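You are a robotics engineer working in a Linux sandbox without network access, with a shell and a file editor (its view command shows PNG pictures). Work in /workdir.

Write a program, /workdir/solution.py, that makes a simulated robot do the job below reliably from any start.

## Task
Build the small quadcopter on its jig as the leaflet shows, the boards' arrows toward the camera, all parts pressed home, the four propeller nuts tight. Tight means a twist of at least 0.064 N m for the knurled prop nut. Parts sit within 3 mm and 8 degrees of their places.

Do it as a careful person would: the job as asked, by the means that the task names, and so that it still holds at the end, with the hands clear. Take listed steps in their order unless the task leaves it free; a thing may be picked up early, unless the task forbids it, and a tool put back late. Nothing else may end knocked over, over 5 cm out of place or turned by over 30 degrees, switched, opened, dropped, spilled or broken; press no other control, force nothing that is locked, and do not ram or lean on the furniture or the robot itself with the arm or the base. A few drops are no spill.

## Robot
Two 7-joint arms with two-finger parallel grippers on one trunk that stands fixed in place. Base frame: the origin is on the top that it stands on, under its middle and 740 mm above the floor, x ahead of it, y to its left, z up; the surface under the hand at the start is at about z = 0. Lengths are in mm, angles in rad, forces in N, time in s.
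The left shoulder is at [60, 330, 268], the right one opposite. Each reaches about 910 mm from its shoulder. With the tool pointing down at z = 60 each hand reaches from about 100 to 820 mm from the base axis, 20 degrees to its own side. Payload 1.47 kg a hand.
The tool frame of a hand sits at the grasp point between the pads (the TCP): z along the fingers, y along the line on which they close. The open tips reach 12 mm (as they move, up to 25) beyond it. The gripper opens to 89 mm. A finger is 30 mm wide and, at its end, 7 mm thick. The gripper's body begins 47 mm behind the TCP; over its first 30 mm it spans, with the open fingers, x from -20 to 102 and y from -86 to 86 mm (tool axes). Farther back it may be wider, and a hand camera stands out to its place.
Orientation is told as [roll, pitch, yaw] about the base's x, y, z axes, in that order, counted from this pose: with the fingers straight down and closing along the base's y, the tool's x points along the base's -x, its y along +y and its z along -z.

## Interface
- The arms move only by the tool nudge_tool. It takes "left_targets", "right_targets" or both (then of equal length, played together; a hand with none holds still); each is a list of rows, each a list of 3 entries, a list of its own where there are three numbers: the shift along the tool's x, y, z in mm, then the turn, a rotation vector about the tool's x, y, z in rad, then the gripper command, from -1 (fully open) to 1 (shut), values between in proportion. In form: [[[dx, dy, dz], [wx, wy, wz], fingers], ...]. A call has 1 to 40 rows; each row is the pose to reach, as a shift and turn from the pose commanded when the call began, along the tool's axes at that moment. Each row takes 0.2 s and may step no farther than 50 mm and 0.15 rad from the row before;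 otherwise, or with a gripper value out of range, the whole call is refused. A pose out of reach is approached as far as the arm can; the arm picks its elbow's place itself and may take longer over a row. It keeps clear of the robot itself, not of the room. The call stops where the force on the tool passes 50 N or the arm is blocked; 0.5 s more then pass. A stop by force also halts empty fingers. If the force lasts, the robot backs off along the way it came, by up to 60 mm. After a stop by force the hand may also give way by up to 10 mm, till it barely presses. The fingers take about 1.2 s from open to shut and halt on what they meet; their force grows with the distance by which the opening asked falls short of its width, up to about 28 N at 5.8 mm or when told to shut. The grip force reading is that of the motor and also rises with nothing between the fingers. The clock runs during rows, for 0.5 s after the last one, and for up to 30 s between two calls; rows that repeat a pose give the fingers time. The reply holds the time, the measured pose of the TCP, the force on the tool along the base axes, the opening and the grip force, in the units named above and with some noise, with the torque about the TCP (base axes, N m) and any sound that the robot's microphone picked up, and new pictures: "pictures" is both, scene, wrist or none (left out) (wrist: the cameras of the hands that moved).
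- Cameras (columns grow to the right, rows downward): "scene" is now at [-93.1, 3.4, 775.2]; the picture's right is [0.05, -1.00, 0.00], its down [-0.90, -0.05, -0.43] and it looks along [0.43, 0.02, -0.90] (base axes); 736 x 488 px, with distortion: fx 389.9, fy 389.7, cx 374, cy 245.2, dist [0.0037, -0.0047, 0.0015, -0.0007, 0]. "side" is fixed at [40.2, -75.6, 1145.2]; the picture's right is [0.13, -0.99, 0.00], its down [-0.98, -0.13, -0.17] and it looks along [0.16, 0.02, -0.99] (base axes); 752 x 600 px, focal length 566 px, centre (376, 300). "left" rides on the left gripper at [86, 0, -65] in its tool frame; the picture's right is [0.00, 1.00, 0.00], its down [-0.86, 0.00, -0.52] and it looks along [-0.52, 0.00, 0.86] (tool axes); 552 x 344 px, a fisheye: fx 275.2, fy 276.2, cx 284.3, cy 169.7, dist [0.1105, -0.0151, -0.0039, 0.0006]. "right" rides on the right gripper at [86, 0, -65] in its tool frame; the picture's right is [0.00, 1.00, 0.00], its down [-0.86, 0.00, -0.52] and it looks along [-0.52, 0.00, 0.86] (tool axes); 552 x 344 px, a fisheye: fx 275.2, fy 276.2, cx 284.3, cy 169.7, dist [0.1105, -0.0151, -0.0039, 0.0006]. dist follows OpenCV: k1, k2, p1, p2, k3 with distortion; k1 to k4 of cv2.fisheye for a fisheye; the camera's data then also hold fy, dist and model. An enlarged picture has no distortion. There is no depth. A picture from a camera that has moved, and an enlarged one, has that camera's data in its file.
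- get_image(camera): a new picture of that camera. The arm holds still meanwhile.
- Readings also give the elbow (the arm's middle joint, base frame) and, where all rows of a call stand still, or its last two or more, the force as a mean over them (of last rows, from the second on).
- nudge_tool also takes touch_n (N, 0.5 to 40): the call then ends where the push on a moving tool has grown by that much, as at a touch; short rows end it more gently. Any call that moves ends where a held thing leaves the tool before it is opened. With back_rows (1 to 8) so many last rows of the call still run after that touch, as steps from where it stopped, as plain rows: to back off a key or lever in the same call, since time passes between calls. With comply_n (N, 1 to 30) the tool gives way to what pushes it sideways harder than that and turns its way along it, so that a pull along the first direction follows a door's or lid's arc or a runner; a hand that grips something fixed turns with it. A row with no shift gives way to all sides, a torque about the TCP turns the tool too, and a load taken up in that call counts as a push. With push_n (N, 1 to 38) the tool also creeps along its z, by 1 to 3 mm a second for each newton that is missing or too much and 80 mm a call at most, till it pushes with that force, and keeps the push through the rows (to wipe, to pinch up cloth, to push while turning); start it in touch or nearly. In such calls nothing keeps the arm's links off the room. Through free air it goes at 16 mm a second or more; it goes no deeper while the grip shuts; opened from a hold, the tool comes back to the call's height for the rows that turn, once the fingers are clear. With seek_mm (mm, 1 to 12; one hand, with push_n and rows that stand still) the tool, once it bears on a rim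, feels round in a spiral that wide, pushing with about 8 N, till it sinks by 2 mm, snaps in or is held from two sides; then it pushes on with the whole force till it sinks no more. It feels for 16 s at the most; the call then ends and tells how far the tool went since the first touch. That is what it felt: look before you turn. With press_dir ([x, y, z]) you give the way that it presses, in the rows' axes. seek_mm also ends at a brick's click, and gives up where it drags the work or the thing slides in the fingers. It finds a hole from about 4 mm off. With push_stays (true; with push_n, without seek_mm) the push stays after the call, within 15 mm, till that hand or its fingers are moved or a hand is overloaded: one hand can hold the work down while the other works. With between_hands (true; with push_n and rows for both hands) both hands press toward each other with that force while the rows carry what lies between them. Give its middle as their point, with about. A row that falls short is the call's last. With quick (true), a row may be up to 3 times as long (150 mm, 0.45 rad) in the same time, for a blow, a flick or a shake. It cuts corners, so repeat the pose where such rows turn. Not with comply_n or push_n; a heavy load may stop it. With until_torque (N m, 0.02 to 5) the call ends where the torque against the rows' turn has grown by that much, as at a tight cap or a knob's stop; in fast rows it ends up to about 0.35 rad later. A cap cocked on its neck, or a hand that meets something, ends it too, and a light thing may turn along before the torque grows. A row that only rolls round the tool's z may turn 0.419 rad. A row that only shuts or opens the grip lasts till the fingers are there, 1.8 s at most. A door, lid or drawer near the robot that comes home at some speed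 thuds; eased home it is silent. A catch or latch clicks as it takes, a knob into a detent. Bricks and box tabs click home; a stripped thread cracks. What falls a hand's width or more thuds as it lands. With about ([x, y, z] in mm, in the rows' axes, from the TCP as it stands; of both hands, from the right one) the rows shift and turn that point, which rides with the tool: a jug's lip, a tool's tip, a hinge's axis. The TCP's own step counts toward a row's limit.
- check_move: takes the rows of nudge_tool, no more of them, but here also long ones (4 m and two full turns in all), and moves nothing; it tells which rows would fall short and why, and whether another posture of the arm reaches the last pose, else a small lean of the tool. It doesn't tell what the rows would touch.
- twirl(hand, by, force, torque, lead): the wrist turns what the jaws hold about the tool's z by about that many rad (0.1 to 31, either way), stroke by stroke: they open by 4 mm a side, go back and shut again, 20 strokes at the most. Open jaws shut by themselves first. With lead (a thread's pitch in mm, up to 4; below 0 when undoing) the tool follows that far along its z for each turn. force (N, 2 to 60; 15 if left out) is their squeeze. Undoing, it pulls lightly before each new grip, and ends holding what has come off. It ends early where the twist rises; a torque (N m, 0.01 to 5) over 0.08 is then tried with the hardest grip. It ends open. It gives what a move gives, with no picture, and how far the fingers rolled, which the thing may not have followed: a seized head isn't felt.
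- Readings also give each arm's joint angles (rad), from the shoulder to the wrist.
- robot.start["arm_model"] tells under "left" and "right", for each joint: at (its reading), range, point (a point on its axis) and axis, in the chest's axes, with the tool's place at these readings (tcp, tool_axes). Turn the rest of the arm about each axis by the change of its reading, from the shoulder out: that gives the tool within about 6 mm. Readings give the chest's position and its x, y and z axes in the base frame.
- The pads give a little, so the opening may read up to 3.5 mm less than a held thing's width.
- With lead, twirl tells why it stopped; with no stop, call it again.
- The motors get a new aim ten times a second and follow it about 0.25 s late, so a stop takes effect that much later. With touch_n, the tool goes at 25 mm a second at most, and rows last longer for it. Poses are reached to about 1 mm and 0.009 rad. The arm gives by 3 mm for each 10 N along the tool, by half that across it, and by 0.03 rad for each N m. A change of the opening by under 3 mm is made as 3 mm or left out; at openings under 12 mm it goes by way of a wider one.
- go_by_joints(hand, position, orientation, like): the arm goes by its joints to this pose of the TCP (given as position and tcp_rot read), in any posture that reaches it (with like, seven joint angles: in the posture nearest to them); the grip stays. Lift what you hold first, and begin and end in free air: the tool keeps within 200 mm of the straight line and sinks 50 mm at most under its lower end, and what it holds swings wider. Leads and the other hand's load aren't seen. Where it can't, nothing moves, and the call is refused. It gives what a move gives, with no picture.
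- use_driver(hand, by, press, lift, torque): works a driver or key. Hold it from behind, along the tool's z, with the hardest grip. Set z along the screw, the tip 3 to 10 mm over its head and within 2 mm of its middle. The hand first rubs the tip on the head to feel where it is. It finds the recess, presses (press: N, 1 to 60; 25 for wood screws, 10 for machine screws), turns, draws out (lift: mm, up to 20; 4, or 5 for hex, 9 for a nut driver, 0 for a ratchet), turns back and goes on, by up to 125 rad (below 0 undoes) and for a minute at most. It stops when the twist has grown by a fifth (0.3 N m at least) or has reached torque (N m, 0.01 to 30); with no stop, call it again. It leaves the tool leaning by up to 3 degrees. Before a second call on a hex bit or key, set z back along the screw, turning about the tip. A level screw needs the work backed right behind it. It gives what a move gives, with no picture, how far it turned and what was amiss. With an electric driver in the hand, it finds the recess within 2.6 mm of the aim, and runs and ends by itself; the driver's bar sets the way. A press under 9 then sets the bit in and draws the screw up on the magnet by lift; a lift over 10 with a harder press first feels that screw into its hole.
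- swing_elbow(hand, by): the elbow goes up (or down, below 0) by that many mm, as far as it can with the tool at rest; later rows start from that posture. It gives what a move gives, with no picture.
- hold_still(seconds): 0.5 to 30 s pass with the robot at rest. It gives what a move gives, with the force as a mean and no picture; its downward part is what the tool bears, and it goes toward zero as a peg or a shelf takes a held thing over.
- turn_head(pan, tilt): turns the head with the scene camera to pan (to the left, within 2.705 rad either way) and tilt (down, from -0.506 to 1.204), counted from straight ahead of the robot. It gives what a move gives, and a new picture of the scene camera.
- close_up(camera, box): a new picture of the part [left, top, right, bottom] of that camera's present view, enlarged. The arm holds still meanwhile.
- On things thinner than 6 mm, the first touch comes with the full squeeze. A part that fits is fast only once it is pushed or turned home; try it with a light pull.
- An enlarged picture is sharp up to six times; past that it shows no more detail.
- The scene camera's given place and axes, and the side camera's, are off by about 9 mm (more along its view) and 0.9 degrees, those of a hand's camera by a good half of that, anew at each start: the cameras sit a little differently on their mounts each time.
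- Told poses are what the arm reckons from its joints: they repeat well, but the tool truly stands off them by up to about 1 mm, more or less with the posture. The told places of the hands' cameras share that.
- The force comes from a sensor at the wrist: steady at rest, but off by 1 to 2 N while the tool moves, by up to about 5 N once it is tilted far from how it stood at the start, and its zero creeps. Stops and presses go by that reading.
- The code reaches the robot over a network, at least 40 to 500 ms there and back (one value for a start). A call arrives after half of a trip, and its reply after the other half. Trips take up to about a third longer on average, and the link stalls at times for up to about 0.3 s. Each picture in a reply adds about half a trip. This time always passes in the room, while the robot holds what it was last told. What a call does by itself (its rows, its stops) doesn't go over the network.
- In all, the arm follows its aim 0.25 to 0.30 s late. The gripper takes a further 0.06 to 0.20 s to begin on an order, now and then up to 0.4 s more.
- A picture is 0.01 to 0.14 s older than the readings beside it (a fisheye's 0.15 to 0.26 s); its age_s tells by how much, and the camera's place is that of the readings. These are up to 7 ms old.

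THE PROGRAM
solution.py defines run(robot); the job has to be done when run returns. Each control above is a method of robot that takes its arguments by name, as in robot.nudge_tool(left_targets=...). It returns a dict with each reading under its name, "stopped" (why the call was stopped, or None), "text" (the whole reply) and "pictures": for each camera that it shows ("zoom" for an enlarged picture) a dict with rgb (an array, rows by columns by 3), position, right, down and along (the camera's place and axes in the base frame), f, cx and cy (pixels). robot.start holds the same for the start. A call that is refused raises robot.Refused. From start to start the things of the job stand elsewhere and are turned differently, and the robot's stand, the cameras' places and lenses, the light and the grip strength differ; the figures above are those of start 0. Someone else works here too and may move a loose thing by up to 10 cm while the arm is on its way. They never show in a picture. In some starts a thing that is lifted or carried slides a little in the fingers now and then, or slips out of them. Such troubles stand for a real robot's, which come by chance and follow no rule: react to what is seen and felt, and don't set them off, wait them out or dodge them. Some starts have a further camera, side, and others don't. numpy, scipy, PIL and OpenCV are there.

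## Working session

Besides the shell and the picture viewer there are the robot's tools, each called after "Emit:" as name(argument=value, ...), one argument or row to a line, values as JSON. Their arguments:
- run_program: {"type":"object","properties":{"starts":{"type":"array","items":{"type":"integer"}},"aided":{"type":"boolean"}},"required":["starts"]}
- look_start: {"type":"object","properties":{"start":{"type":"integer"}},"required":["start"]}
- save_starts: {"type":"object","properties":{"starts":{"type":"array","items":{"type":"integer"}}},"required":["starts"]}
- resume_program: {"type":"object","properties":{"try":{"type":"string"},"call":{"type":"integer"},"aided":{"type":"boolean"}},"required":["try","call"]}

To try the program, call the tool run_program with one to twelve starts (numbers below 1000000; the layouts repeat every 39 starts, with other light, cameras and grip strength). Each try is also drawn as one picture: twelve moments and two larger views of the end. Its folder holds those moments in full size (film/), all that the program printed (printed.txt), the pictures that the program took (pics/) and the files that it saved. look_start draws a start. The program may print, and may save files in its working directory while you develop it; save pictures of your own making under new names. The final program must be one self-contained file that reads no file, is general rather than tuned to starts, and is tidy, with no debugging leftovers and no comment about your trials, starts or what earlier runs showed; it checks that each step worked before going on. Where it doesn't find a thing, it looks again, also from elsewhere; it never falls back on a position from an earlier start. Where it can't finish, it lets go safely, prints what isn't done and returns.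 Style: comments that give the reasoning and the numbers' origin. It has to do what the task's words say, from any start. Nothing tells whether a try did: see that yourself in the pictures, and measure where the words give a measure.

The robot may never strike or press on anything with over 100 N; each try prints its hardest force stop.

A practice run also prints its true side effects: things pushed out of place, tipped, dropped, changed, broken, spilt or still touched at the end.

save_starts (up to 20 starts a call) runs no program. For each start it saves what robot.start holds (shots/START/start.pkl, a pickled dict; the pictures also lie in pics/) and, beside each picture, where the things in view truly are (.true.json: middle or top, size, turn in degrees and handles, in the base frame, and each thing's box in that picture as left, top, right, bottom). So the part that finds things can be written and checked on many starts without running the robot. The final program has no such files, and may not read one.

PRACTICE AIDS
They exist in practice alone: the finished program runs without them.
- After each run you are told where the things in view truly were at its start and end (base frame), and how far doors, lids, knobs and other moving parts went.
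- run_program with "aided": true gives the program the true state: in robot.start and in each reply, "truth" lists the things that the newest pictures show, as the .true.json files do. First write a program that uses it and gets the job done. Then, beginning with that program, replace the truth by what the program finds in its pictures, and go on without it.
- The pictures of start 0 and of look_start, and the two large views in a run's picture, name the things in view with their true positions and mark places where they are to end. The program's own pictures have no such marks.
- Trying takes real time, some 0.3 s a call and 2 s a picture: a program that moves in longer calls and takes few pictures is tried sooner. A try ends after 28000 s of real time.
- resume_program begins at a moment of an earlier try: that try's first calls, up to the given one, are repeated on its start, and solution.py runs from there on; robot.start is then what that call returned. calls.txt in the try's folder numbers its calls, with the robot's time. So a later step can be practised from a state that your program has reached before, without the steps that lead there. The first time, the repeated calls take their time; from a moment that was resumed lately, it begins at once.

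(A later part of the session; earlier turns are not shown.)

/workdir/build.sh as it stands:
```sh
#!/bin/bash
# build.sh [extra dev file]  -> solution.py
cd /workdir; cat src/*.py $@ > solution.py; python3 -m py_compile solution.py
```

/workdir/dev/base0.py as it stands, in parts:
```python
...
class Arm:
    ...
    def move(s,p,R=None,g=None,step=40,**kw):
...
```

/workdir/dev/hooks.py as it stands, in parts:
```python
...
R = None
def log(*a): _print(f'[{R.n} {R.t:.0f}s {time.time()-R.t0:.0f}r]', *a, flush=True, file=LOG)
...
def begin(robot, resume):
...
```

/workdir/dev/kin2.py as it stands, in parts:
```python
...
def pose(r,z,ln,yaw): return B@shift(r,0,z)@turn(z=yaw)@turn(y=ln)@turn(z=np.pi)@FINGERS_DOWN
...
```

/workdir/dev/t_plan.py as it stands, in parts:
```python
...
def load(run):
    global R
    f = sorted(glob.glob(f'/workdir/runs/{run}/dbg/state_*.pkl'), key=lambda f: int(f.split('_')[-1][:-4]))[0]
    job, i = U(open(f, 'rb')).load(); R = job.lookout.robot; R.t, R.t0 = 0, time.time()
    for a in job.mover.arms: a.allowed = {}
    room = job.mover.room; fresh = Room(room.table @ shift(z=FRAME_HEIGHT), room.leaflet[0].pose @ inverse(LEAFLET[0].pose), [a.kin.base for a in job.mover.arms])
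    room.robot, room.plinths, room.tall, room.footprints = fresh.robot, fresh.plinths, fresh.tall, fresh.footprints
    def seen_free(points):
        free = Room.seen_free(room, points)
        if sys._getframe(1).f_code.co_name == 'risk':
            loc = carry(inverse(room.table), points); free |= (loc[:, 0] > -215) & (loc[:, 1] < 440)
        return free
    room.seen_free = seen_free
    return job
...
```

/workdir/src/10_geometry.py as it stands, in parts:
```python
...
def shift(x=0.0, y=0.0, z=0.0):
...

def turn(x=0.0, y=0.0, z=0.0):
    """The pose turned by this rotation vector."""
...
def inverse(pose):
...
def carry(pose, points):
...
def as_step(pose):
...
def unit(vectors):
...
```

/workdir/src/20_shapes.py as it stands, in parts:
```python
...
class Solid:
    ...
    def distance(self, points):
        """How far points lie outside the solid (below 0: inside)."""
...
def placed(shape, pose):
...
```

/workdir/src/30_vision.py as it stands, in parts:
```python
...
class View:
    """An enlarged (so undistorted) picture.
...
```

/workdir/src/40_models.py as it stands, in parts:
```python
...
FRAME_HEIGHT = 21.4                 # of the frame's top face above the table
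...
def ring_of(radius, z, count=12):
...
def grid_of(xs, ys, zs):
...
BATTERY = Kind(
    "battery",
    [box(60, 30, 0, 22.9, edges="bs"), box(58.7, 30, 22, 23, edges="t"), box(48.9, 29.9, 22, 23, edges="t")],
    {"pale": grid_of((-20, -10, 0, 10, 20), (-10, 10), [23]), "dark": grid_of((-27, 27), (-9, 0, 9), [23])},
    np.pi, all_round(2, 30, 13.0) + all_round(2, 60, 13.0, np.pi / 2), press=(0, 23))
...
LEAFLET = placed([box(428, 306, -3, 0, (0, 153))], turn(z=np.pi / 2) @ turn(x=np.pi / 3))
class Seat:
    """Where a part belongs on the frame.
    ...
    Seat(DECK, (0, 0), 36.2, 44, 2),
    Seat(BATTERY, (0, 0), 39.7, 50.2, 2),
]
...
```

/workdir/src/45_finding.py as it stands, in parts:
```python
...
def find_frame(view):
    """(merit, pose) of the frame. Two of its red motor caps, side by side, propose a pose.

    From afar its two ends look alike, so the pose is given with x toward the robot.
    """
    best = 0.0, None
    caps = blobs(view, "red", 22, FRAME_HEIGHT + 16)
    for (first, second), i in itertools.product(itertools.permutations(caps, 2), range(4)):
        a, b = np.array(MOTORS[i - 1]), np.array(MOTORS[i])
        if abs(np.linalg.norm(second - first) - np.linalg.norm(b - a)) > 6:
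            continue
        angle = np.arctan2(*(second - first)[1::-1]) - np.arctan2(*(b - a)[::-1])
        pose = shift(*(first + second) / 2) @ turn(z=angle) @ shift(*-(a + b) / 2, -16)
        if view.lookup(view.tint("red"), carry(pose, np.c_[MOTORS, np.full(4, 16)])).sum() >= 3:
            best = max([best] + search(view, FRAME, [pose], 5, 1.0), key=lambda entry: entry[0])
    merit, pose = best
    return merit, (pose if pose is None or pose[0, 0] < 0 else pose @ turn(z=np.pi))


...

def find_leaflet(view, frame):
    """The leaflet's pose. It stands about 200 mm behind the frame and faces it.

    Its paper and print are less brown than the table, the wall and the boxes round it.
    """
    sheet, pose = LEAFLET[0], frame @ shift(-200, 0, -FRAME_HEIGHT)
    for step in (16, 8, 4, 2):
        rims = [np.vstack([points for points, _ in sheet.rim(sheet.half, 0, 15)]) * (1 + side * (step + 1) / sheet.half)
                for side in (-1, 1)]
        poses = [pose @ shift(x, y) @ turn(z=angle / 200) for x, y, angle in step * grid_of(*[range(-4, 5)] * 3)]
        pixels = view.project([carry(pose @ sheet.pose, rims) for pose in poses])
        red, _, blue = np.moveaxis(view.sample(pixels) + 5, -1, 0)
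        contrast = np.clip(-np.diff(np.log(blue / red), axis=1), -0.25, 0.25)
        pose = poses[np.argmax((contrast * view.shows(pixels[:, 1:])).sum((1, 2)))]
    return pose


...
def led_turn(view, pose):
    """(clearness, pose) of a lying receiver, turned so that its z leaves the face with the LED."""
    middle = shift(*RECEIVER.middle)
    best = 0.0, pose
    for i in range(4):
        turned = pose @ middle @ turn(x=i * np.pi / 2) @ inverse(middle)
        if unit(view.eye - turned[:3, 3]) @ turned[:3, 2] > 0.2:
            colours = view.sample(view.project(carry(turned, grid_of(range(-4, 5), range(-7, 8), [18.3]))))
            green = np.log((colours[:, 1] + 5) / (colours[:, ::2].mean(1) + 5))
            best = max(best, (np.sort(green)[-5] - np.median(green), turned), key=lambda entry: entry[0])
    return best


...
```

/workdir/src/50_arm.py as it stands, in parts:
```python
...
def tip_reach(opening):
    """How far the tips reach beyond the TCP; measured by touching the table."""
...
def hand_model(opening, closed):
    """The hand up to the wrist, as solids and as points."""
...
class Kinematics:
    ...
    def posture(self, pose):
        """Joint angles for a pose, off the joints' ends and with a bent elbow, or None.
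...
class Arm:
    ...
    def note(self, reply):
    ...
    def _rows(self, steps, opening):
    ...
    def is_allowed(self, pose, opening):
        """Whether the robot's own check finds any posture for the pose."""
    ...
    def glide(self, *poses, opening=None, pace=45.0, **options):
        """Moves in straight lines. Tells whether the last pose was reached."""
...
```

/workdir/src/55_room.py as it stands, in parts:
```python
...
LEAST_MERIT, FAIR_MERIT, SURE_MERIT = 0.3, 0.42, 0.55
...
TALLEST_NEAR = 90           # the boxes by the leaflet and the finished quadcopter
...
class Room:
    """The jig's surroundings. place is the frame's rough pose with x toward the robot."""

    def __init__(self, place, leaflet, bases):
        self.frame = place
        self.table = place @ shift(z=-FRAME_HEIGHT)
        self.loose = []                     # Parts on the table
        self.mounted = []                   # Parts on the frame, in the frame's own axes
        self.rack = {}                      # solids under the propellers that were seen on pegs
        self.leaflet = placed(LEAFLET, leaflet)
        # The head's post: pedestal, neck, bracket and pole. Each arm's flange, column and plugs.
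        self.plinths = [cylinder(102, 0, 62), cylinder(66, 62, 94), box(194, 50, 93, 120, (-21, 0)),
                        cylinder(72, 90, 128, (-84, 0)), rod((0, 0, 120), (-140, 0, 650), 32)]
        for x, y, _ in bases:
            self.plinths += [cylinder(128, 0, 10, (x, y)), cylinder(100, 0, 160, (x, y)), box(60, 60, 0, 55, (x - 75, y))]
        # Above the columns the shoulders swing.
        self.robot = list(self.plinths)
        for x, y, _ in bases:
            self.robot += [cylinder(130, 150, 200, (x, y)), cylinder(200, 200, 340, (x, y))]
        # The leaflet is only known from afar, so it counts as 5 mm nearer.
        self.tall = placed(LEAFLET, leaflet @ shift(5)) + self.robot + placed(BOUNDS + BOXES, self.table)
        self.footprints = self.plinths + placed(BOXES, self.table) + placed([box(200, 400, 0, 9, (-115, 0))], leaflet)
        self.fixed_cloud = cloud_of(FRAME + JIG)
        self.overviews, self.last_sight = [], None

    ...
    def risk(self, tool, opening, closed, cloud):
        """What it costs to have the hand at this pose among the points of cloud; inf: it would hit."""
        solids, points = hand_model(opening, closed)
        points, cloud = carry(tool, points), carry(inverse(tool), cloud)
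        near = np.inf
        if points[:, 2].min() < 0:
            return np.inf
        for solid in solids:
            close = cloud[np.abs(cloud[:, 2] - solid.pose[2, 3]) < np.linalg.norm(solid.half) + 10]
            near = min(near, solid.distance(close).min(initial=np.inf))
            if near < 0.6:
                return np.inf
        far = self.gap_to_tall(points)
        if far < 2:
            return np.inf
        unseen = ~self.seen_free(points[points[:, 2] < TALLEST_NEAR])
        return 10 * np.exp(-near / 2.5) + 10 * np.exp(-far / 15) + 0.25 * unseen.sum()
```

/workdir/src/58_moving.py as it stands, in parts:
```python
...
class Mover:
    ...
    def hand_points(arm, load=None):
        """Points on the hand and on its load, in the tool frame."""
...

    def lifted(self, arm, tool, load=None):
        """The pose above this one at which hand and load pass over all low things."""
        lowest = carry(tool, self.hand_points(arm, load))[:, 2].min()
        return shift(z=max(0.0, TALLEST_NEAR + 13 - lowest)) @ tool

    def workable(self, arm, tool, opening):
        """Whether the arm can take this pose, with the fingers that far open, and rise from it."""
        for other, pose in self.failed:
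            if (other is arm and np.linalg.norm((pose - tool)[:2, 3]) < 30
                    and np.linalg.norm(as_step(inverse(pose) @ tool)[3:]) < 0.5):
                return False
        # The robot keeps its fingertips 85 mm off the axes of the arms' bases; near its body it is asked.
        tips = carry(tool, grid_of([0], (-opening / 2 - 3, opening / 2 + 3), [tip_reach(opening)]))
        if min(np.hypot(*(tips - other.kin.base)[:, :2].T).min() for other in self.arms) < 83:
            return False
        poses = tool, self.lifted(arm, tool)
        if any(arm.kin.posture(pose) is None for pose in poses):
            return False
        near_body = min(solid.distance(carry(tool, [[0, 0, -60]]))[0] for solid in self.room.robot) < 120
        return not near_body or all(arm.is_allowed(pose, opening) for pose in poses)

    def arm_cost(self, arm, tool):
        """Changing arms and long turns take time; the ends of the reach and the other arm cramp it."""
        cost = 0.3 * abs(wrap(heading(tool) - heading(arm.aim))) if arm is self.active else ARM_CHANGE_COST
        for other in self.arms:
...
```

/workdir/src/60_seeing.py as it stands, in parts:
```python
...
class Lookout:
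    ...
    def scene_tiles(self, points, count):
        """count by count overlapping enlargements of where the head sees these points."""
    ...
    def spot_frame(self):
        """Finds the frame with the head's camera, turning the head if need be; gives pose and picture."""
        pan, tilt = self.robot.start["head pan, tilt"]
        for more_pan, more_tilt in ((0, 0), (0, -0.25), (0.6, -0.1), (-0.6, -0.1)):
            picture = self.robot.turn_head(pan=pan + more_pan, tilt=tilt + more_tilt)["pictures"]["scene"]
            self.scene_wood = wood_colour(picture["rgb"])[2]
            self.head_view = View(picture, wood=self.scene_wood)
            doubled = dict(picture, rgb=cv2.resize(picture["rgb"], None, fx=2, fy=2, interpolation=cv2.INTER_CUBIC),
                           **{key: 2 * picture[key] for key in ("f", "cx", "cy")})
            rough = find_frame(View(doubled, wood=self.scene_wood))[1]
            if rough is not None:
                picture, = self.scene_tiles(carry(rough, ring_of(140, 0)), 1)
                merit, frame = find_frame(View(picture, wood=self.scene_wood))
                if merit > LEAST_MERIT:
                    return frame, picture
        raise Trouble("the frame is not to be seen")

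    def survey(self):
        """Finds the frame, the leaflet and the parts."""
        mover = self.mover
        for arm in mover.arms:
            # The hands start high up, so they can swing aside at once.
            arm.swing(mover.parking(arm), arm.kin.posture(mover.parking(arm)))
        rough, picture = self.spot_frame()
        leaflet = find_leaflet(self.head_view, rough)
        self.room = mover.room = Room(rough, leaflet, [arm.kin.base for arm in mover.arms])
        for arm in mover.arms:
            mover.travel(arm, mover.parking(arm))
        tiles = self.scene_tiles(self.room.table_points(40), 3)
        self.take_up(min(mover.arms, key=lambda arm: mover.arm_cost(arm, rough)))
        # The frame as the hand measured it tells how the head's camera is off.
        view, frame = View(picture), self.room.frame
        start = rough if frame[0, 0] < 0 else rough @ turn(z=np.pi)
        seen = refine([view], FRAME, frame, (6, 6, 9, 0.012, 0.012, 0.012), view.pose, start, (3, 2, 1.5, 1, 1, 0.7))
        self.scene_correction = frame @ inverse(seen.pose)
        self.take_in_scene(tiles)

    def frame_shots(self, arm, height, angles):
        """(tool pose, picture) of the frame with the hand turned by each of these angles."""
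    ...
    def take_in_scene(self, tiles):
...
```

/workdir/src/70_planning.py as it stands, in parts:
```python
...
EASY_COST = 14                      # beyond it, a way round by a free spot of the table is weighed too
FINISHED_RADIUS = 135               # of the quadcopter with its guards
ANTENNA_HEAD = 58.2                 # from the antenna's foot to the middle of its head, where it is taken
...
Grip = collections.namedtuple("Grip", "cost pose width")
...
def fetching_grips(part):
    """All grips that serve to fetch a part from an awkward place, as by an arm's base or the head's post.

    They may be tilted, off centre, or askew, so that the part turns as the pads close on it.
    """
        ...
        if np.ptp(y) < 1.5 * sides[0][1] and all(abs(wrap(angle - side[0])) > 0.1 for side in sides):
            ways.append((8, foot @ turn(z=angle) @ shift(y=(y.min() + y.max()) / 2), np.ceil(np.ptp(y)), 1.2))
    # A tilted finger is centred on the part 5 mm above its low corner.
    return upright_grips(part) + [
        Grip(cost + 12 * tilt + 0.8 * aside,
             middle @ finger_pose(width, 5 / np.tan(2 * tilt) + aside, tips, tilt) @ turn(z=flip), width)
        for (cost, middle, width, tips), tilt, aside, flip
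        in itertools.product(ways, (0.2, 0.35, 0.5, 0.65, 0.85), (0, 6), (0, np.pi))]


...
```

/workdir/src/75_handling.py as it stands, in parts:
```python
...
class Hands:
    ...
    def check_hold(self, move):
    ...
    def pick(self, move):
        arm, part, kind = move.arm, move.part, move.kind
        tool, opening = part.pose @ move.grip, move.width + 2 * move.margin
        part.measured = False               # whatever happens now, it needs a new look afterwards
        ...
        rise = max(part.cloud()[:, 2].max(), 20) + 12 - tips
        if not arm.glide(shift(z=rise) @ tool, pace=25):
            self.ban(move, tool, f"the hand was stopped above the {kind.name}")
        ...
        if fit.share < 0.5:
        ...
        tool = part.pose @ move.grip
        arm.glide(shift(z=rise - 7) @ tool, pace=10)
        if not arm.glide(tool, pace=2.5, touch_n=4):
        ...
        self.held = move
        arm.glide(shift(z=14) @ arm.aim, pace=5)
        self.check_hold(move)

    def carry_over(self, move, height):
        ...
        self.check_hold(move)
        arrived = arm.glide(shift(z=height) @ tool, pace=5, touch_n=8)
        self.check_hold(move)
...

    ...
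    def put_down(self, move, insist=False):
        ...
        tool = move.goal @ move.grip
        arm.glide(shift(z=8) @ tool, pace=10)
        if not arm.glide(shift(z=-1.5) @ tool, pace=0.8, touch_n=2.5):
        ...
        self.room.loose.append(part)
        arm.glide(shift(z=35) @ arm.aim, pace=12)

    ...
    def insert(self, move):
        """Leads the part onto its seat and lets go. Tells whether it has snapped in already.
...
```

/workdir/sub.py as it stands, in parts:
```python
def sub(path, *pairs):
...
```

View /workdir/v/b.png

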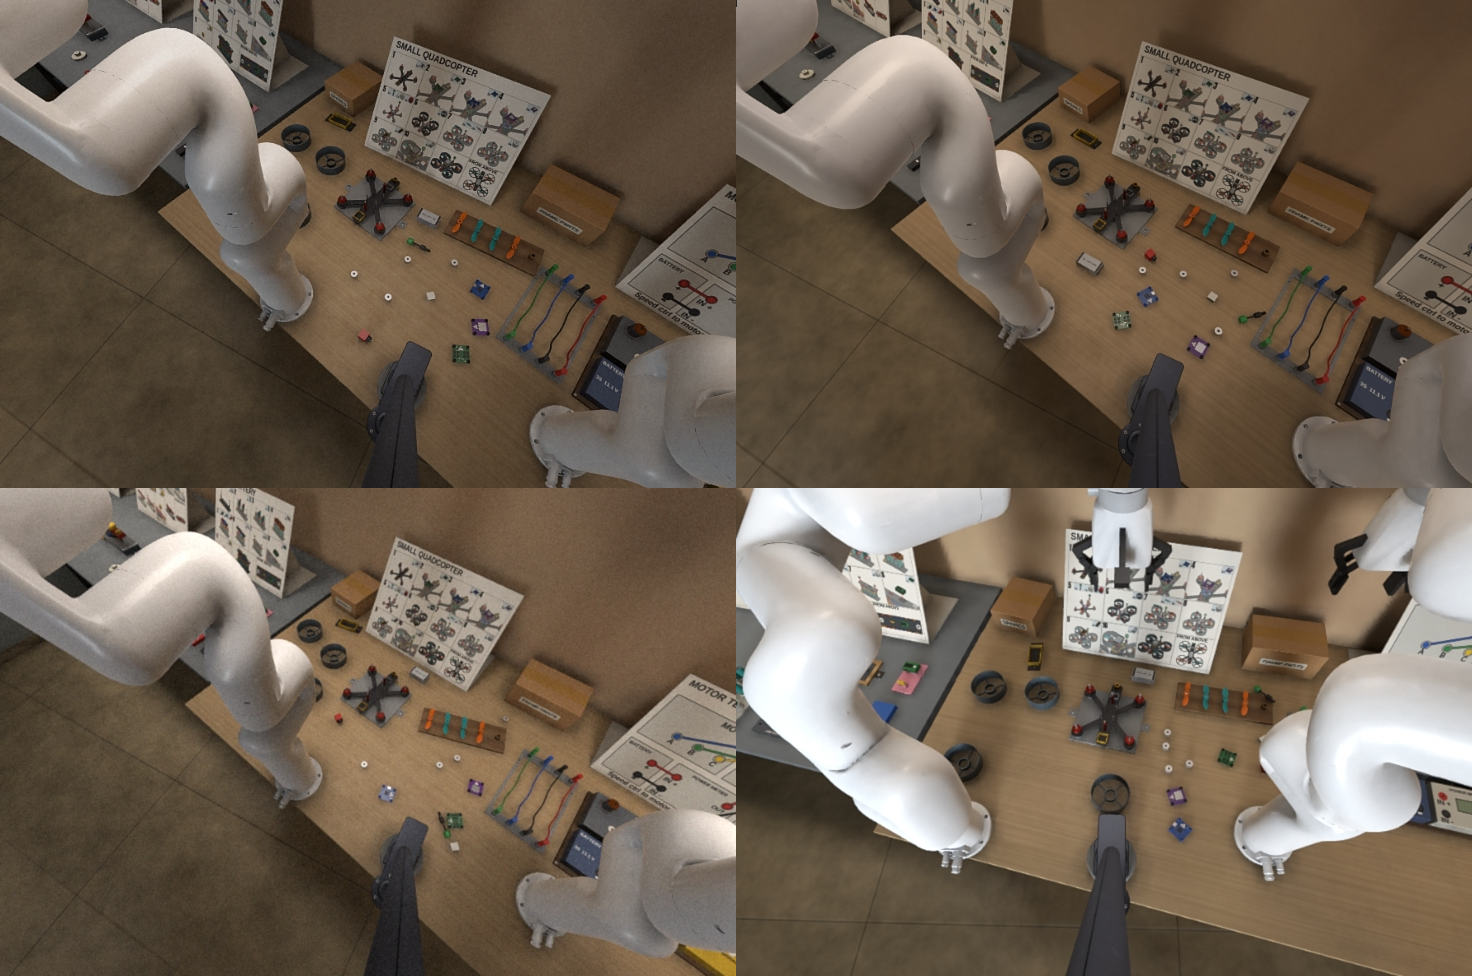

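```bash
cd /workdir && export OMP_NUM_THREADS=1 OPENBLAS_NUM_THREADS=1 && python3 - <<'E'
import sys; sys.path.insert(0,'/workdir')
from sub import sub
sub('45_finding.py',('def find_leaflet(view, frame):','def find_leaflet(view, table):'),
 ("It stands about 200 mm behind the frame and faces it.","It stands about 200 mm behind the table's origin, under the frame."),
 ("LEAFLET[0], frame @ shift(-200, 0, -FRAME_HEIGHT)","LEAFLET[0], table @ shift(-200)"),
 ('''    From afar its two ends look alike, so the pose is given with x toward the robot.
''','''    From afar its two ends look alike.
'''),
 ('''    merit, pose = best
    return merit, (pose if pose is None or pose[0, 0] < 0 else pose @ turn(z=np.pi))
''','''    return best
'''))
sub('55_room.py',('''    """The jig's surroundings. place is the frame's rough pose with x toward the robot."""

    def __init__(self, place, leaflet, bases):
        self.frame = place
        self.table = place @ shift(z=-FRAME_HEIGHT)
''','''    """The jig's surroundings, from the frame's pose, the head's view and the places of the arms' bases."""

    def __init__(self, frame, view, bases):
        self.frame = frame
        self.table = frame @ shift(z=-FRAME_HEIGHT) @ turn(z=np.pi * (frame[0, 0] > 0))
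        leaflet = find_leaflet(view, self.table)
'''),
("        # The leaflet is only known from afar, so it counts as 5 mm nearer.\n        self.tall = placed(LEAFLET, leaflet @ shift(5))",
 "        # The leaflet is only known from afar, so it counts as 3 mm nearer.\n        self.tall = placed(LEAFLET, leaflet @ shift(3))"))
sub('60_seeing.py',('''        """Finds the frame with the head's camera, turning the head if need be; gives pose and picture."""''',
'''        """Finds the frame with the head's camera, turning the head if need be.

        Gives its pose, the whole picture and an enlarged one of the frame.
        """'''),
('''                picture, = self.scene_tiles(carry(rough, ring_of(140, 0)), 1)
                merit, frame = find_frame(View(picture, wood=self.scene_wood))
                if merit > LEAST_MERIT:
                    return frame, picture
''','''                enlarged, = self.scene_tiles(carry(rough, ring_of(140, 0)), 1)
                merit, frame = find_frame(View(enlarged, wood=self.scene_wood))
                if merit > LEAST_MERIT:
                    return frame, picture, enlarged
'''),
('''        rough, picture = self.spot_frame()
        leaflet = find_leaflet(self.head_view, rough)
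        self.room = mover.room = Room(rough, leaflet, [arm.kin.base for arm in mover.arms])
''','''        rough, picture, enlarged = self.spot_frame()
        bases = [arm.kin.base for arm in mover.arms]
        self.room = mover.room = Room(rough, self.head_view, bases)
'''),
('''        view, frame = View(picture), self.room.frame
        start = rough if frame[0, 0] < 0 else rough @ turn(z=np.pi)
''','''        view, frame = View(enlarged), self.room.frame
        start = rough @ turn(z=np.pi * (frame[:3, 0] @ rough[:3, 0] < 0))
'''),
('''        self.take_in_scene(tiles)

    def frame_shots''','''        self.head_view = View(picture, self.scene_correction)
        self.room = mover.room = Room(frame, self.head_view, bases)
        self.take_in_scene(tiles)

    def frame_shots'''))
sub('40_models.py',("Seat(BATTERY, (0, 0), 39.7, 50.2, 2),","Seat(BATTERY, (0, 0), 39.7, 50.2, 2, let_go=4.5),"))
E
W=260 ./lg.sh 019_start90 40 200 | grep -v "fit \|look_round" | head -70; ls runs/019_start90/dbg/*.pkl | grep state; cat dev/t_all.py; sed -n 30,80p dev/t_plan.py
```

```text
56 145r next_move left spee[-6,-210,5]81 cost 24.1 w 38 margin 5.0 lean 0.35->0.35 goal [142.07 76.97 0. ] TABLE
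65 161r pick width 37.9 force 28.3
71 186r stop touch 2.5 off [0.16 0.18 1.92] F [0.5, -0.3, 0.9] w 37.9 sq 27.9
79 198r next_move left spee[142,77,4]79 cost 8.9 w 38 margin 5.0 lean 0.00->0.00 goal [294.36 -36.24 23.8 ] seat
88 214r pick width 37.9 force 27.1
94 240r stop touch 14 off [-0.02 -0.13 11.48] F [-0.3, 0.2, 1.1] w 37.9 sq 27.2
97 246r ==== step 1 flight control board at x 0, y 0 of the frame
110 280r take_in_scene ante[199,-187,7]56 batt[428,-128,12]89 came[278,-195,10]76 deck[504,185,7]91 guar[385,171,15]86 guar[367,305,15]82 guar[215,137,15]81 guar[256,261,15]78 nut[157,-349,7]86 nut[159,-275,7]85 nut[195,-349,7]85 oran[353,-241,20]87 oran[312,-
119 315r >>>> A patch of the table stays unseen: no hand camera gets there.
130 351r hand_eye (array([ 0.8 , -0.13, -0.54, 0.16, -0.21, 0.02]), array([294.75, -36.92, 21.4 ]), np.float64(167.33))
156 395r next_move right flig[25,-414,5]72 cost 75.1 w 54.0 margin 5.0 lean 0.50->0.50 goal [142.07 76.97 0. ] TABLE
159 398r right hand would fall short: row 1 (row 1: the arm would meet the robot's body; short by 80.0 mm and 0.0 rad; another posture of the arm reaches the last pose)
159 398r >>>> Trying anew: the right arm cannot get down to the flight control board.
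163 414r >>>> Trying anew: the flight control board cannot be gripped.
170 443r next_move right flig[25,-414,5]74 cost 85.3 w 54.0 margin 5.0 lean 0.50->0.50 goal [142.07 76.97 0. ] TABLE
173 447r right hand would fall short: row 1 (row 1: the arm would meet the robot's body; short by 80.0 mm and 0.0 rad; another posture of the arm reaches the last pose)
173 447r >>>> Trying anew: the right arm cannot get down to the flight control board.
176 463r >>>> Trying anew: the flight control board cannot be gripped.
181 492r next_move right flig[25,-414,5]72 cost 86.0 w 54.0 margin 5.0 lean 0.50->0.50 goal [142.07 76.97 0. ] TABLE
184 495r right hand would fall short: row 1 (row 1: the arm would meet the robot's body; short by 79.0 mm and 0.0 rad; another posture of the arm reaches the last pose)
184 495r >>>> Trying anew: the right arm cannot get down to the flight control board.
187 510r >>>> Trying anew: the flight control board cannot be gripped.
190 532r next_move right flig[25,-414,5]73 cost 86.0 w 54.0 margin 5.0 lean 0.50->0.50 goal [142.07 76.97 0. ] TABLE
193 541r right hand would fall short: row 1 (row 1: the arm would meet the robot's body; short by 79.0 mm and 0.0 rad; another posture of the arm reaches the last pose)
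193 541r >>>> Trying anew: the right arm cannot get down to the flight control board.
196 556r >>>> Trying anew: the flight control board cannot be gripped.
runs/019_start90/dbg/state_22.pkl
runs/019_start90/dbg/state_97.pkl
__name__='x'; exec(open('/workdir/dev/t_plan.py').read())
F=pickle.load(open('/workdir/dev/frames.pkl','rb'))
class Stub:
    Refused=Exception
def load(run):
    global R
    s=int(run.split('start')[1]); st=Stub(); st.start=pickle.load(open(f'/workdir/shots/{s}/start.pkl','rb')); R=Logged(st); job=Job(R); f=F[s].copy()
    for c in ((344.5,13.2),(393.7,263.5)):
        if np.linalg.norm(f[:2,3]-c)<35: f=shift(*c,21.4)@turn(z=np.radians(167.3))
    room=job.mover.room=job.lookout.room=Room(f,f@shift(-200,0,-21.4),[a.kin.base for a in job.mover.arms])
    room.seen_free=lambda p: np.ones(len(p),bool)
    rng=np.random.default_rng(s)
    for t in truth(s):
        k=next(k for k in KINDS if NAME.get(k.name,k.name)==t['name']); yaw=np.radians(t['yaw'])-np.pi/2*(k in (CAMERA,DECK,BATTERY))
        if k is ANTENNA:
            for _ in range(40):
                p=turn(z=rng.uniform(0,6.3))@k.rests[0]; p=Part(k,shift(*(np.array(t['centre'])-carry(p,k.middle))[:2])@p)
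                if all(np.linalg.norm(carry(p.pose,[[0,0,0],[0,0,20],[0,0,45],[0,0,66]])[:,:2]-o['centre'][:2],axis=1).min()>max(o['size'][:2])*.5+6 for o in truth(s) if o is not t and o['name']!='antenna'): break
            room.add(p); continue
        p=turn(z=yaw)@k.rests[0]; room.add(Part(k,shift(*(np.array(t['centre'])-carry(p,k.middle))[:2])@p))
    job.planner=Planner(job.mover); return job
_p=_print
def _print(*a,**k):
    if a[0].startswith('x_'): _p(a[0][7:],end=' ')
    else: _p(' '.join(w for w in a[1].split() if 'NOPLAN' in w or '[' in w or w.count('>')>1 or max(map(int,__import__('re').findall(r':[lr](\d+)',w)),default=0)>16),flush=True)
for s in sys.argv[1:]: simulate('x_start'+s)
    for p in room.loose: p.merit = max(p.merit, .6)
    look.examine = lambda p: p
    def find(kind):
        k = [p for p in room.loose if p.kind is kind]
        if not k: raise Hopeless('none')
        return min(k, key=lambda part: mover.arm_cost(mover.active or mover.arms[0], part.pose))
    look.find = find
    for seat in SEATS:
        txt = ''
        for attempt in range(5):
            t = time.time()
            try: m = job.next_move(seat, attempt)
            except Trouble: txt += 'NOPLAN' + brief(find(seat.kind)); room.loose.remove(find(seat.kind)); break
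            except Hopeless: txt += '-'; break
            if verbose: print_(movetext(m), round(time.time() - t))
            mover.active = m.arm; m.arm.aim = m.goal @ m.grip
            txt += f"{m.kind.name[:4]}:{m.arm.side[0]}{m.cost:.0f}" + (f"({time.time()-t:.0f}s)" if time.time() - t > 15 else '')
            if m.seat: room.loose.remove(m.part); break
            txt += f"{np.rint(m.part.centre()[:2]).astype(int).tolist()}t{np.pi-lean(m.part.pose@m.grip):.1f}>".replace(' ', '') if m.kind is not RECEIVER or m.cost > 25 else '>'
            m.part.pose = m.after
        room.mounted.append(Part(seat.kind, seat.poses[0])); out.append(txt)
    print_('   ', ' '.join(out), f'{time.time()-t0:.0f}s', flush=True)
if __name__ == '__main__':
    for run in sys.argv[1:]:
        if run != '-v': simulate(run, '-v' in sys.argv)
```

```bash
cd /workdir && sed -n '150,162p' runs/019_start90/calls.txt | cut -c1-260; cat dev/exp9.py; grep -c . runs/019_start90/log.txt; grep "is_allowed" runs/019_start90/log.txt | sed -n 1,30p | cut -c1-170
```

```text
150 206.9 s check_move
151 207.1 s check_move
152 207.2 s check_move
153 207.3 s check_move
154 207.3 s check_move
155 207.5 s check_move
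156 207.6 s check_move
157 209.0 s go_by_joints
158 210.4 s nudge_tool
159 210.5 s check_move
160 210.9 s check_move
161 212.3 s go_by_joints
162 212.5 s close_up

def run(robot):
    global R
    R = Logged(robot); mover = Mover(R); seen = set()
    for arm in mover.arms: arm.swing(mover.parking(arm), arm.kin.posture(mover.parking(arm)))
    def ok(g):
        t = robot.check_move(**arm._rows([as_step(inverse(arm.aim) @ g)]))['text']
        return 'no clear posture' not in t
    def least(centre, az, tilt, mis, lo, hi, z=26):
        def h(r): return shift(*centre) @ turn(z=az) @ shift(r, 0, z) @ turn(z=mis) @ turn(y=tilt) @ FINGERS_DOWN @ turn(z=np.pi)
        if not ok(h(hi)): return 'xx'
        for _ in range(5):
            m = (lo + hi) / 2
            if ok(h(m)): hi = m
            else: lo = m
        return f'{hi:.0f}'
    for opening in (89, 25):
        if START == 39:
            arm = mover.arms[1]; arm.set_opening(opening)
            log('OWN', opening, [least(arm.kin.base, 0.3, 0.6, mis, 70, 166) for mis in (0, 0.3, 0.6, 0.9, 1.2)])
            log('OWN z80', opening, [least(arm.kin.base, 0.3, 0.6, mis, 70, 166, 80) for mis in (0, 0.6)])
            log('POST', opening, [least((0, 0, 0), -0.6, 0, mis, 50, 178) for mis in (0, 0.3, 0.6, 0.9, 1.2, 1.57)])
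        else:
            arm = mover.arms[0]; arm.set_opening(opening)
            log('OTHER', opening, [least(mover.arms[1].kin.base, 1.0, 0, mis, 70, 198) for mis in (0, 0.3, 0.6, 0.9, 1.2, 1.57)])
            log('OTHER t.4', opening, [least(mover.arms[1].kin.base, 1.0, 0.4, mis, 70, 198) for mis in (0, 0.3, 0.6, 0.9, 1.2, 1.57)])
155
[38 63s 130r] is_allowed NO right 48.0 [  -5.01 -210.68   29.77] z [ 0.31 -0.14 -0.94] x [-0.86  0.38 -0.34] (1r)
```

```bash
cd /workdir && cat > dev/exp10.py <<'E'

def run(robot):
    job, i = begin(robot, ('019_start90', 97)); R.n = 158
    arm = job.mover.arms[1]; arm.note(robot.start); arm.aim = arm.pose; arm.opening = 64; arm.allowed = {}
    here = arm.aim
    log('here', here[:3, 3], 'z', here[:3, 2], 'x', here[:3, 0], 'y', here[:3, 1], 'q', arm.q, 'r', np.hypot(*(here[:3, 3] - arm.kin.base)[:2]))
    def chk(poses, opening=64):
        return robot.check_move(**arm._rows([as_step(inverse(arm.aim) @ p) for p in poses], opening))['text'][:330]
    tips = carry(here, hand_model(54, 54)[1])[:, 2].min(); low = shift(z=1.2 - tips) @ here
    log('low', low[:3, 3], 'my posture', arm.kin.posture(low))
    for dz in (0, 10, 25, 40, 55, 70, 85, 95): log('dz', dz, chk([shift(z=dz) @ low]))
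    out = unit(-here[:3, 2] * [1, 1, 0])
    for o in (10, 20, 40, 60):
        log('slant', o, chk([shift(*out * o) @ here, low]))
        log('slant2', o, chk([shift(*out * o) @ here, shift(*out * o + [0, 0, 25]) @ low, shift(z=20) @ low, low]))
    for op in (10, 30, 45, 58): log('opening', op, chk([low], op))
    for by in (-40, 40):
        r = R.swing_elbow(hand='right', by=by); arm.note(r); log('elbow', by, arm.q, r['text'][-200:]); arm.aim = arm.pose
        log(chk([low]))
    r = arm.glide(low, pace=10, touch_n=4); log('glide', r, arm.pose[:3, 3], arm.q, arm.reply['text'][-400:])
E
./build.sh dev/hooks.py dev/exp10.py
```

```text
(no output)
```

Emit:
resume_program(
  try="019_start90",
  call=158,
)

```text
start 90: the program ran to its end; ended at 216 s after 25 calls; force stops 0; side effects: none; picture: runs/020_start90/film.png
truly, at the start (base frame, mm): speed control board middle [-6.0, -211.0, 5.0], turned 66.0 degrees; flight control board middle [23.0, -415.0, 5.0], turned 11.0 degrees; video board middle [137.0, -86.0, 5.0], turned 0.0 degrees; orange propeller middle [353.0, -242.0, 20.0], turned -16.0 degrees; teal propeller middle [324.0, -337.0, 20.0], turned -16.0 degrees; orange propeller middle [310.0, -385.0, 20.0], turned -16.0 degrees; teal propeller middle [339.0, -289.0, 20.0], turned -16.0 degrees; camera middle [277.0, -194.0, 11.0], turned -105.0 degrees; receiver middle [121.0, -188.0, 6.0], turned 28.0 degrees; battery deck middle [505.0, 184.0, 7.0], turned -16.0 degrees; small battery middle [428.0, -128.0, 12.0], turned 167.0 degrees; antenna middle [198.0, -187.0, 7.0], turned -33.0 degrees; propeller guard middle [216.0, 137.0, 15.0], turned -97.0 degrees; knurled prop nut middle [145.0, -399.0, 7.0], turned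 -23.0 degrees; propeller guard middle [257.0, 261.0, 15.0], turned -87.0 degrees; knurled prop nut middle [156.0, -348.0, 7.0], turned 39.0 degrees
truly, at the end (base frame, mm): speed control board middle [295.0, -37.0, 29.0], turned -103.0 degrees; flight control board middle [23.0, -415.0, 5.0], turned 11.0 degrees; video board middle [137.0, -86.0, 5.0], turned 0.0 degrees; orange propeller middle [353.0, -242.0, 20.0], turned -16.0 degrees; teal propeller middle [324.0, -337.0, 20.0], turned -16.0 degrees; orange propeller middle [310.0, -385.0, 20.0], turned -16.0 degrees; teal propeller middle [339.0, -289.0, 20.0], turned -16.0 degrees; camera middle [277.0, -194.0, 11.0], turned -105.0 degrees; receiver middle [121.0, -188.0, 6.0], turned 28.0 degrees; battery deck middle [505.0, 184.0, 7.0], turned -16.0 degrees; small battery middle [428.0, -128.0, 12.0], turned 167.0 degrees; antenna middle [198.0, -187.0, 7.0], turned -33.0 degrees; propeller guard middle [216.0, 137.0, 15.0], turned -97.0 degrees; knurled prop nut middle [145.0, -399.0, 7.0], turned -23.0 degrees; propeller guard middle [257.0, 261.0, 15.0], turned -87.0 degrees; knurled prop nut middle [156.0, -348.0, 7.0], turned 39.0 degrees
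```

```bash
cd /workdir && cut -c1-420 runs/020_start90/log.txt
```

```text
[158 0s 0r] here [  21.4 -419.5  128.4] z [ 0.26  0.4  -0.88] x [-0.49 -0.73 -0.48] y [-0.83  0.55  0.  ] q [-2.11 -0.83  0.04  2.98  0.06  1.49  0.05] r 97.52133099994074
[158 0s 0r] low [  21.4  -419.5    28.75] my posture [-2.06 -0.41  0.    3.11  0.05  0.94  0.05]
[158 0s 0r] dz 0 right hand would fall short: row 1 (row 1: the arm would meet the robot's body; short by 79.0 mm and 0.0 rad; another posture of the arm reaches the last pose)
[158 0s 1r] dz 10 right hand would fall short: row 1 (row 1: the arm would meet the robot's body; short by 70.0 mm and 0.0 rad; no clear posture reaches the last pose from here; it does with the tool turned by [0.262, 0.384, 0.244] rad about the base axes)
[158 0s 1r] dz 25 right hand would fall short: row 1 (row 1: the arm would meet the robot's body; short by 54.0 mm and 0.0 rad; no clear posture reaches the last pose from here; it does with the tool turned by [0.262, 0.384, 0.244] rad about the base axes)
[158 0s 1r] dz 40 right hand would fall short: row 1 (row 1: the arm would meet the robot's body; short by 40.0 mm and 0.0 rad; no clear posture reaches the last pose from here; it does with the tool turned by [0.262, 0.384, 0.244] rad about the base axes)
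[158 0s 1r] dz 55 right hand would fall short: row 1 (row 1: the arm would meet the robot's body; short by 24.0 mm and 0.0 rad; no clear posture reaches the last pose from here; it does with the tool turned by [0.262, 0.384, 0.244] rad about the base axes)
[158 0s 2r] dz 70 right hand would fall short: row 1 (row 1: the arm would meet the robot's body; short by 9.0 mm and 0.0 rad; no clear posture reaches the last pose from here; it does with the tool turned by [0.122, 0.192, 0.122] rad about the base axes)
[158 0s 2r] dz 85 every row is in reach
[158 0s 2r] dz 95 every row is in reach
[158 0s 2r] slant 10 right hand would fall short: row 2 (row 2: the arm would meet the robot's body; short by 75.0 mm and 0.0 rad; another posture of the arm reaches the last pose)
[158 0s 3r] slant2 10 right hand would fall short: row 3, 4 (row 3: the arm would meet the robot's body; short by 10.0 mm and 0.0 rad; another posture of the arm reaches the last pose)
[158 0s 3r] slant 20 right hand would fall short: row 2 (row 2: the arm would meet the robot's body; short by 40.0 mm and 0.0 rad; another posture of the arm reaches the last pose)
[158 0s 4r] slant2 20 right hand would fall short: row 3, 4 (row 3: the arm would meet the robot's body; short by 9.0 mm and 0.0 rad; another posture of the arm reaches the last pose)
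[158 0s 4r] slant 40 right hand would fall short: row 2 (row 2: the arm would meet the robot's body; short by 21.0 mm and 0.0 rad; another posture of the arm reaches the last pose)
[158 0s 4r] slant2 40 right hand would fall short: row 3, 4 (row 3: the arm would meet the robot's body; short by 9.0 mm and 0.0 rad; another posture of the arm reaches the last pose)
[158 0s 4r] slant 60 every row is in reach
[158 0s 5r] slant2 60 right hand would fall short: row 3, 4 (row 3: the arm would meet the robot's body; short by 9.0 mm and 0.0 rad; another posture of the arm reaches the last pose)
[158 0s 5r] opening 10 right hand would fall short: row 1 (row 1: the arm would meet the robot's body; short by 79.0 mm and 0.0 rad; another posture of the arm reaches the last pose)
[158 0s 5r] opening 30 right hand would fall short: row 1 (row 1: the arm would meet the robot's body; short by 79.0 mm and 0.0 rad; another posture of the arm reaches the last pose)
[158 0s 6r] opening 45 right hand would fall short: row 1 (row 1: the arm would meet the robot's body; short by 79.0 mm and 0.0 rad; another posture of the arm reaches the last pose)
[158 0s 6r] opening 58 right hand would fall short: row 1 (row 1: the arm would meet the robot's body; short by 79.0 mm and 0.0 rad; another posture of the arm reaches the last pose)
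[159 212s 7r] elbow -40 [-2.66 -0.98  0.62  2.96  0.38  1.59 -0.35] 625, 2.962, 0.382, 1.595, -0.346]
right_elbow: [268.9, -255.0, 467.0]
chest position: [-0.1, 0.1, 268.0]
chest axes: [[1.0, 0.0, 0.0], [0.0, 1.0, 0.0], [0.0, 0.0, 1.0]]
head pan, tilt: [-0.178, 1.173]
[159 212s 7r] right hand would fall short: row 1 (row 1: the arm would meet the robot's body; short by 79.0 mm and 0.0 rad; another posture of the arm reaches the last pose)
[160 214s 8r] elbow 40 [-2.22 -0.83  0.15  2.98  0.12  1.5  -0.02] .154, 2.979, 0.12, 1.499, -0.024]
right_elbow: [176.2, -189.0, 503.0]
chest position: [-0.1, 0.1, 268.0]
chest axes: [[1.0, 0.0, 0.0], [0.0, 1.0, 0.0], [0.0, 0.0, 1.0]]
head pan, tilt: [-0.178, 1.173]
[160 214s 8r] right hand would fall short: row 1 (row 1: the arm would meet the robot's body; short by 79.0 mm and 0.0 rad; another posture of the arm reaches the last pose)
[161 216s 9r] glide     stop touch 4 off [ 0.1   0.1  79.15] F [0.5, 0.4, 0.6] w 64.1 sq 0.1 (1r)
[161 216s 9r] glide False [  21.5 -419.4  107.9] [-2.21 -0.78  0.16  3.02  0.13  1.41 -0.02] .159, 3.018, 0.127, 1.405, -0.023]
right_elbow: [167.8, -199.1, 512.1]
right hand out of reach, approached as far as the arm can: row 3 (row 3: the arm would meet the robot's body; short by 9.0 mm and 0.0 rad)
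right joints allow a turn about the tool's z of: [0.0, 0.0]
chest position: [-0.1, 0.1, 268.0]
chest axes: [[1.0, 0.0, 0.0], [0.0, 1.0, 0.0], [0.0, 0.0, 1.0]]
head pan, tilt: [-0.178, 1.173]
```

```bash
cd /workdir && export OMP_NUM_THREADS=1 OPENBLAS_NUM_THREADS=1 && python3 - <<'E'
import sys; sys.path.insert(0,'/workdir')
from sub import sub
sub('58_moving.py',('''    def lifted(self, arm, tool, load=None):
        """The pose above this one at which hand and load pass over all low things."""
        lowest = carry(tool, self.hand_points(arm, load))[:, 2].min()
        return shift(z=max(0.0, TALLEST_NEAR + 13 - lowest)) @ tool
''','''    def raised(self, tool, height):
        """The pose that much higher. Close by the robot's body a tilted hand backs out along its fingers."""
        if min(solid.distance(tool[None, :3, 3])[0] for solid in self.room.plinths) < 70:
            return tool @ shift(z=height / tool[2, 2])
        return shift(z=height) @ tool

    def lifted(self, arm, tool, load=None):
        """The pose above this one at which hand and load pass over all low things."""
        lowest = carry(tool, self.hand_points(arm, load))[:, 2].min()
        return self.raised(tool, max(0.0, TALLEST_NEAR + 13 - lowest))
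'''),
('''        # The robot keeps its fingertips 85 mm off the axes of the arms' bases; near its body it is asked.
        tips = carry(tool, grid_of([0], (-opening / 2 - 3, opening / 2 + 3), [tip_reach(opening)]))
        if min(np.hypot(*(tips - other.kin.base)[:, :2].T).min() for other in self.arms) < 83:
            return False
        poses = tool, self.lifted(arm, tool)
        if any(arm.kin.posture(pose) is None for pose in poses):
            return False
        near_body = min(solid.distance(carry(tool, [[0, 0, -60]]))[0] for solid in self.room.robot) < 120
        return not near_body or all(arm.is_allowed(pose, opening) for pose in poses)
''','''        poses = tool, self.lifted(arm, tool)
        if any(arm.kin.posture(pose) is None for pose in poses):
            return False
        # Near its body the robot has limits of its own, so it is asked.
        if min(solid.distance(carry(tool, [[0, 0, -60]]))[0] for solid in self.room.robot) > 120:
            return True
        between = [self.raised(tool, height) for height in (15, 45) if tool[2, 3] + height < poses[1][2, 3]]
        return all(arm.is_allowed(pose, opening) for pose in [*poses, *between])
'''))
sub('55_room.py',('''        solids, points = hand_model(opening, closed)
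        points, cloud = carry(tool, points), carry(inverse(tool), cloud)
        near = np.inf
        if points[:, 2].min() < 0:
            return np.inf
''','''        solids, points = hand_model(opening, closed)
        points, near = carry(tool, points), np.inf
        # The robot keeps its fingertips about 85 mm off the axes of the arms' bases.
        tips = carry(tool, grid_of([0], (-opening / 2 - 3, opening / 2 + 3), [tip_reach(opening)]))
        leeway = min(np.hypot(*(tips - base)[:, :2].T).min() for base in self.bases) - 83
        if leeway < 0 or points[:, 2].min() < 0:
            return np.inf
        cloud = carry(inverse(tool), cloud)
'''),
("return 10 * np.exp(-near / 2.5) + 10 * np.exp(-far / 15) + 0.25 * unseen.sum()","return 10 * np.exp(-np.array([near / 2.5, far / 15, leeway / 8])).sum() + 0.25 * unseen.sum()"),
("        self.frame = frame\n","        self.frame, self.bases = frame, bases\n"))
sub('70_planning.py',('''        Grip(cost + 12 * tilt + 0.8 * aside,''','''        Grip(cost + 12 * tilt + 12 * aside / sides[0][1],'''),
('''(0.2, 0.35, 0.5, 0.65, 0.85), (0, 6), (0, np.pi))]''','''(0.2, 0.35, 0.5, 0.65, 0.85), (0, 6, 11, 15), (0, np.pi))
        if aside < (sides[0][1] / 2 - 2 if cost < SKEW_COST else 7)]'''),
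("ways.append((8, foot","ways.append((SKEW_COST, foot"),
("FINISHED_RADIUS = 135 ","SKEW_COST = 8\nFINISHED_RADIUS = 135 "))
sub('75_handling.py',('''        arm, part, kind = move.arm, move.part, move.kind
        tool, opening''','''        arm, part, kind, raised = move.arm, move.part, move.kind, self.mover.raised
        tool, opening'''),
("if not arm.glide(shift(z=rise) @ tool, pace=25):","if not arm.glide(raised(tool, rise), pace=25):"),
("arm.glide(shift(z=rise - 7) @ tool, pace=10)","arm.glide(raised(tool, rise - 7), pace=10)"),
("arm.glide(shift(z=14) @ arm.aim, pace=5)\n        self.check_hold(move)","arm.glide(raised(arm.aim, 14), pace=5)\n        self.check_hold(move)"),
("arrived = arm.glide(shift(z=height) @ tool, pace=5, touch_n=8)","arrived = arm.glide(self.mover.raised(tool, height), pace=5, touch_n=8)"),
("arm.glide(shift(z=8) @ tool, pace=10)","arm.glide(self.mover.raised(tool, 8), pace=10)"),
("arm.glide(shift(z=35) @ arm.aim, pace=12)","arm.glide(self.mover.raised(arm.aim, 35), pace=12)"))
sub('dev/t_all.py',("room=job.mover.room=job.lookout.room=Room(f,f@shift(-200,0,-21.4),[a.kin.base for a in job.mover.arms])","room=job.mover.room=job.lookout.room=Room(f,None,[a.kin.base for a in job.mover.arms])"),
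("class Stub:","find_leaflet=lambda v,t: t@shift(-199)\nclass Stub:"))
sub('dev/t_plan.py',("fresh = Room(room.table @ shift(z=FRAME_HEIGHT), room.leaflet[0].pose @ inverse(LEAFLET[0].pose), [a.kin.base for a in job.mover.arms])","fresh = Room(room.frame, job.lookout.head_view, [a.kin.base for a in job.mover.arms]); room.bases = fresh.bases"))
E
(python3 dev/t_all.py 12 22 28 17 0 2 | grep . > /tmp/o1 &  python3 dev/t_all.py 36 33 34 29 19 24 3 | grep . > /tmp/o2; wait; cat /tmp/o1 /tmp/o2)
```

```text
12 
spee:r25[-6,-211]t0.4>spee:r7 flig:r38[23,-415]t0.5>flig:r7 ante:r4[198,-187]t0.1>ante:r2 nut:r20[144,-399]t0.5>nut:r2 nut:r27[156,-348]t0.5>nut:r2
22 
spee:l18 rece:l9>rece:l8>rece:l6 nut:l31[102,-245]t0.4>nut:l3
28 
flig:l31[119,-244]t0.4>flig:l6 rece:l13>rece:l9>rece:l5 came:l20 ante:l21[158,-240]t0.6>ante:l2 guar:l11[216,361]t0.2>guar:l3 deck:l9[561,249]t0.2>deck:l2
17 
vide:l23[145,263]t0.4>vide:l7 deck:l6[610,504]t0.0>deck:l2
0 
spee:r21[58,-86]t0.4>spee:r6 flig:r25[64,-219]t0.4>flig:r7 rece:l8>rece:l6>rece:l5 ante:r7[417,-432]t0.1>ante:r2 batt:l1[391,-121]t0.0>- deck:l15[573,241]t0.0>deck:l2
2 
ante:r34[151,-259]t0.3>ante:l7 guar:l11[206,401]t0.2>guar:l3 nut:r11[168,-222]t0.2>nut:r3
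36 
spee:l26[185,306]t0.4>spee:l7 ante:l6[260,-46]t0.4>flig:l7 vide:l14[154,199]t0.2>vide:l6 rece:l34[70,9]t0.6>rece:l6>rece:l5 oran:l1[425,119]t0.0>-
33 
flig:l19[146,-215]t0.2>flig:l7 vide:l18[94,-38]t0.5>vide:l7 came:r19 nut:l1[385,-13]t0.0>-
34 
flig:l22[45,92]t0.2>flig:l7 vide:l17[99,-27]t0.6>vide:l7 came:l15[227,330]t0.4>came:l3
29 
spee:r27[-2,-217]t0.4>spee:r6 flig:r15[191,-251]t0.2>flig:r7 vide:r17[104,31]t0.5>vide:r7 ante:r5[302,-308]t0.1>ante:r3
19 
came:r19[146,-250]t0.4>came:r4 ante:l20 nut:r18[15,-207]t0.4>nut:r2
24 
spee:r19 vide:l25[127,227]t0.4>vide:l6 rece:l9>rece:l6>rece:l5 teal:l1[431,1]t0.0>teal:l1[436,51]t0.0>NOPLANante[505,-7,7]100
3 
came:r11[156,-196]t0.2>came:r3 nut:l12[93,-50]t0.5>nut:l3 nut:l18[-4,-224]t0.4>nut:l3
```

```bash
cd /workdir && ./build.sh dev/hooks.py
```

```text
(no output)
```

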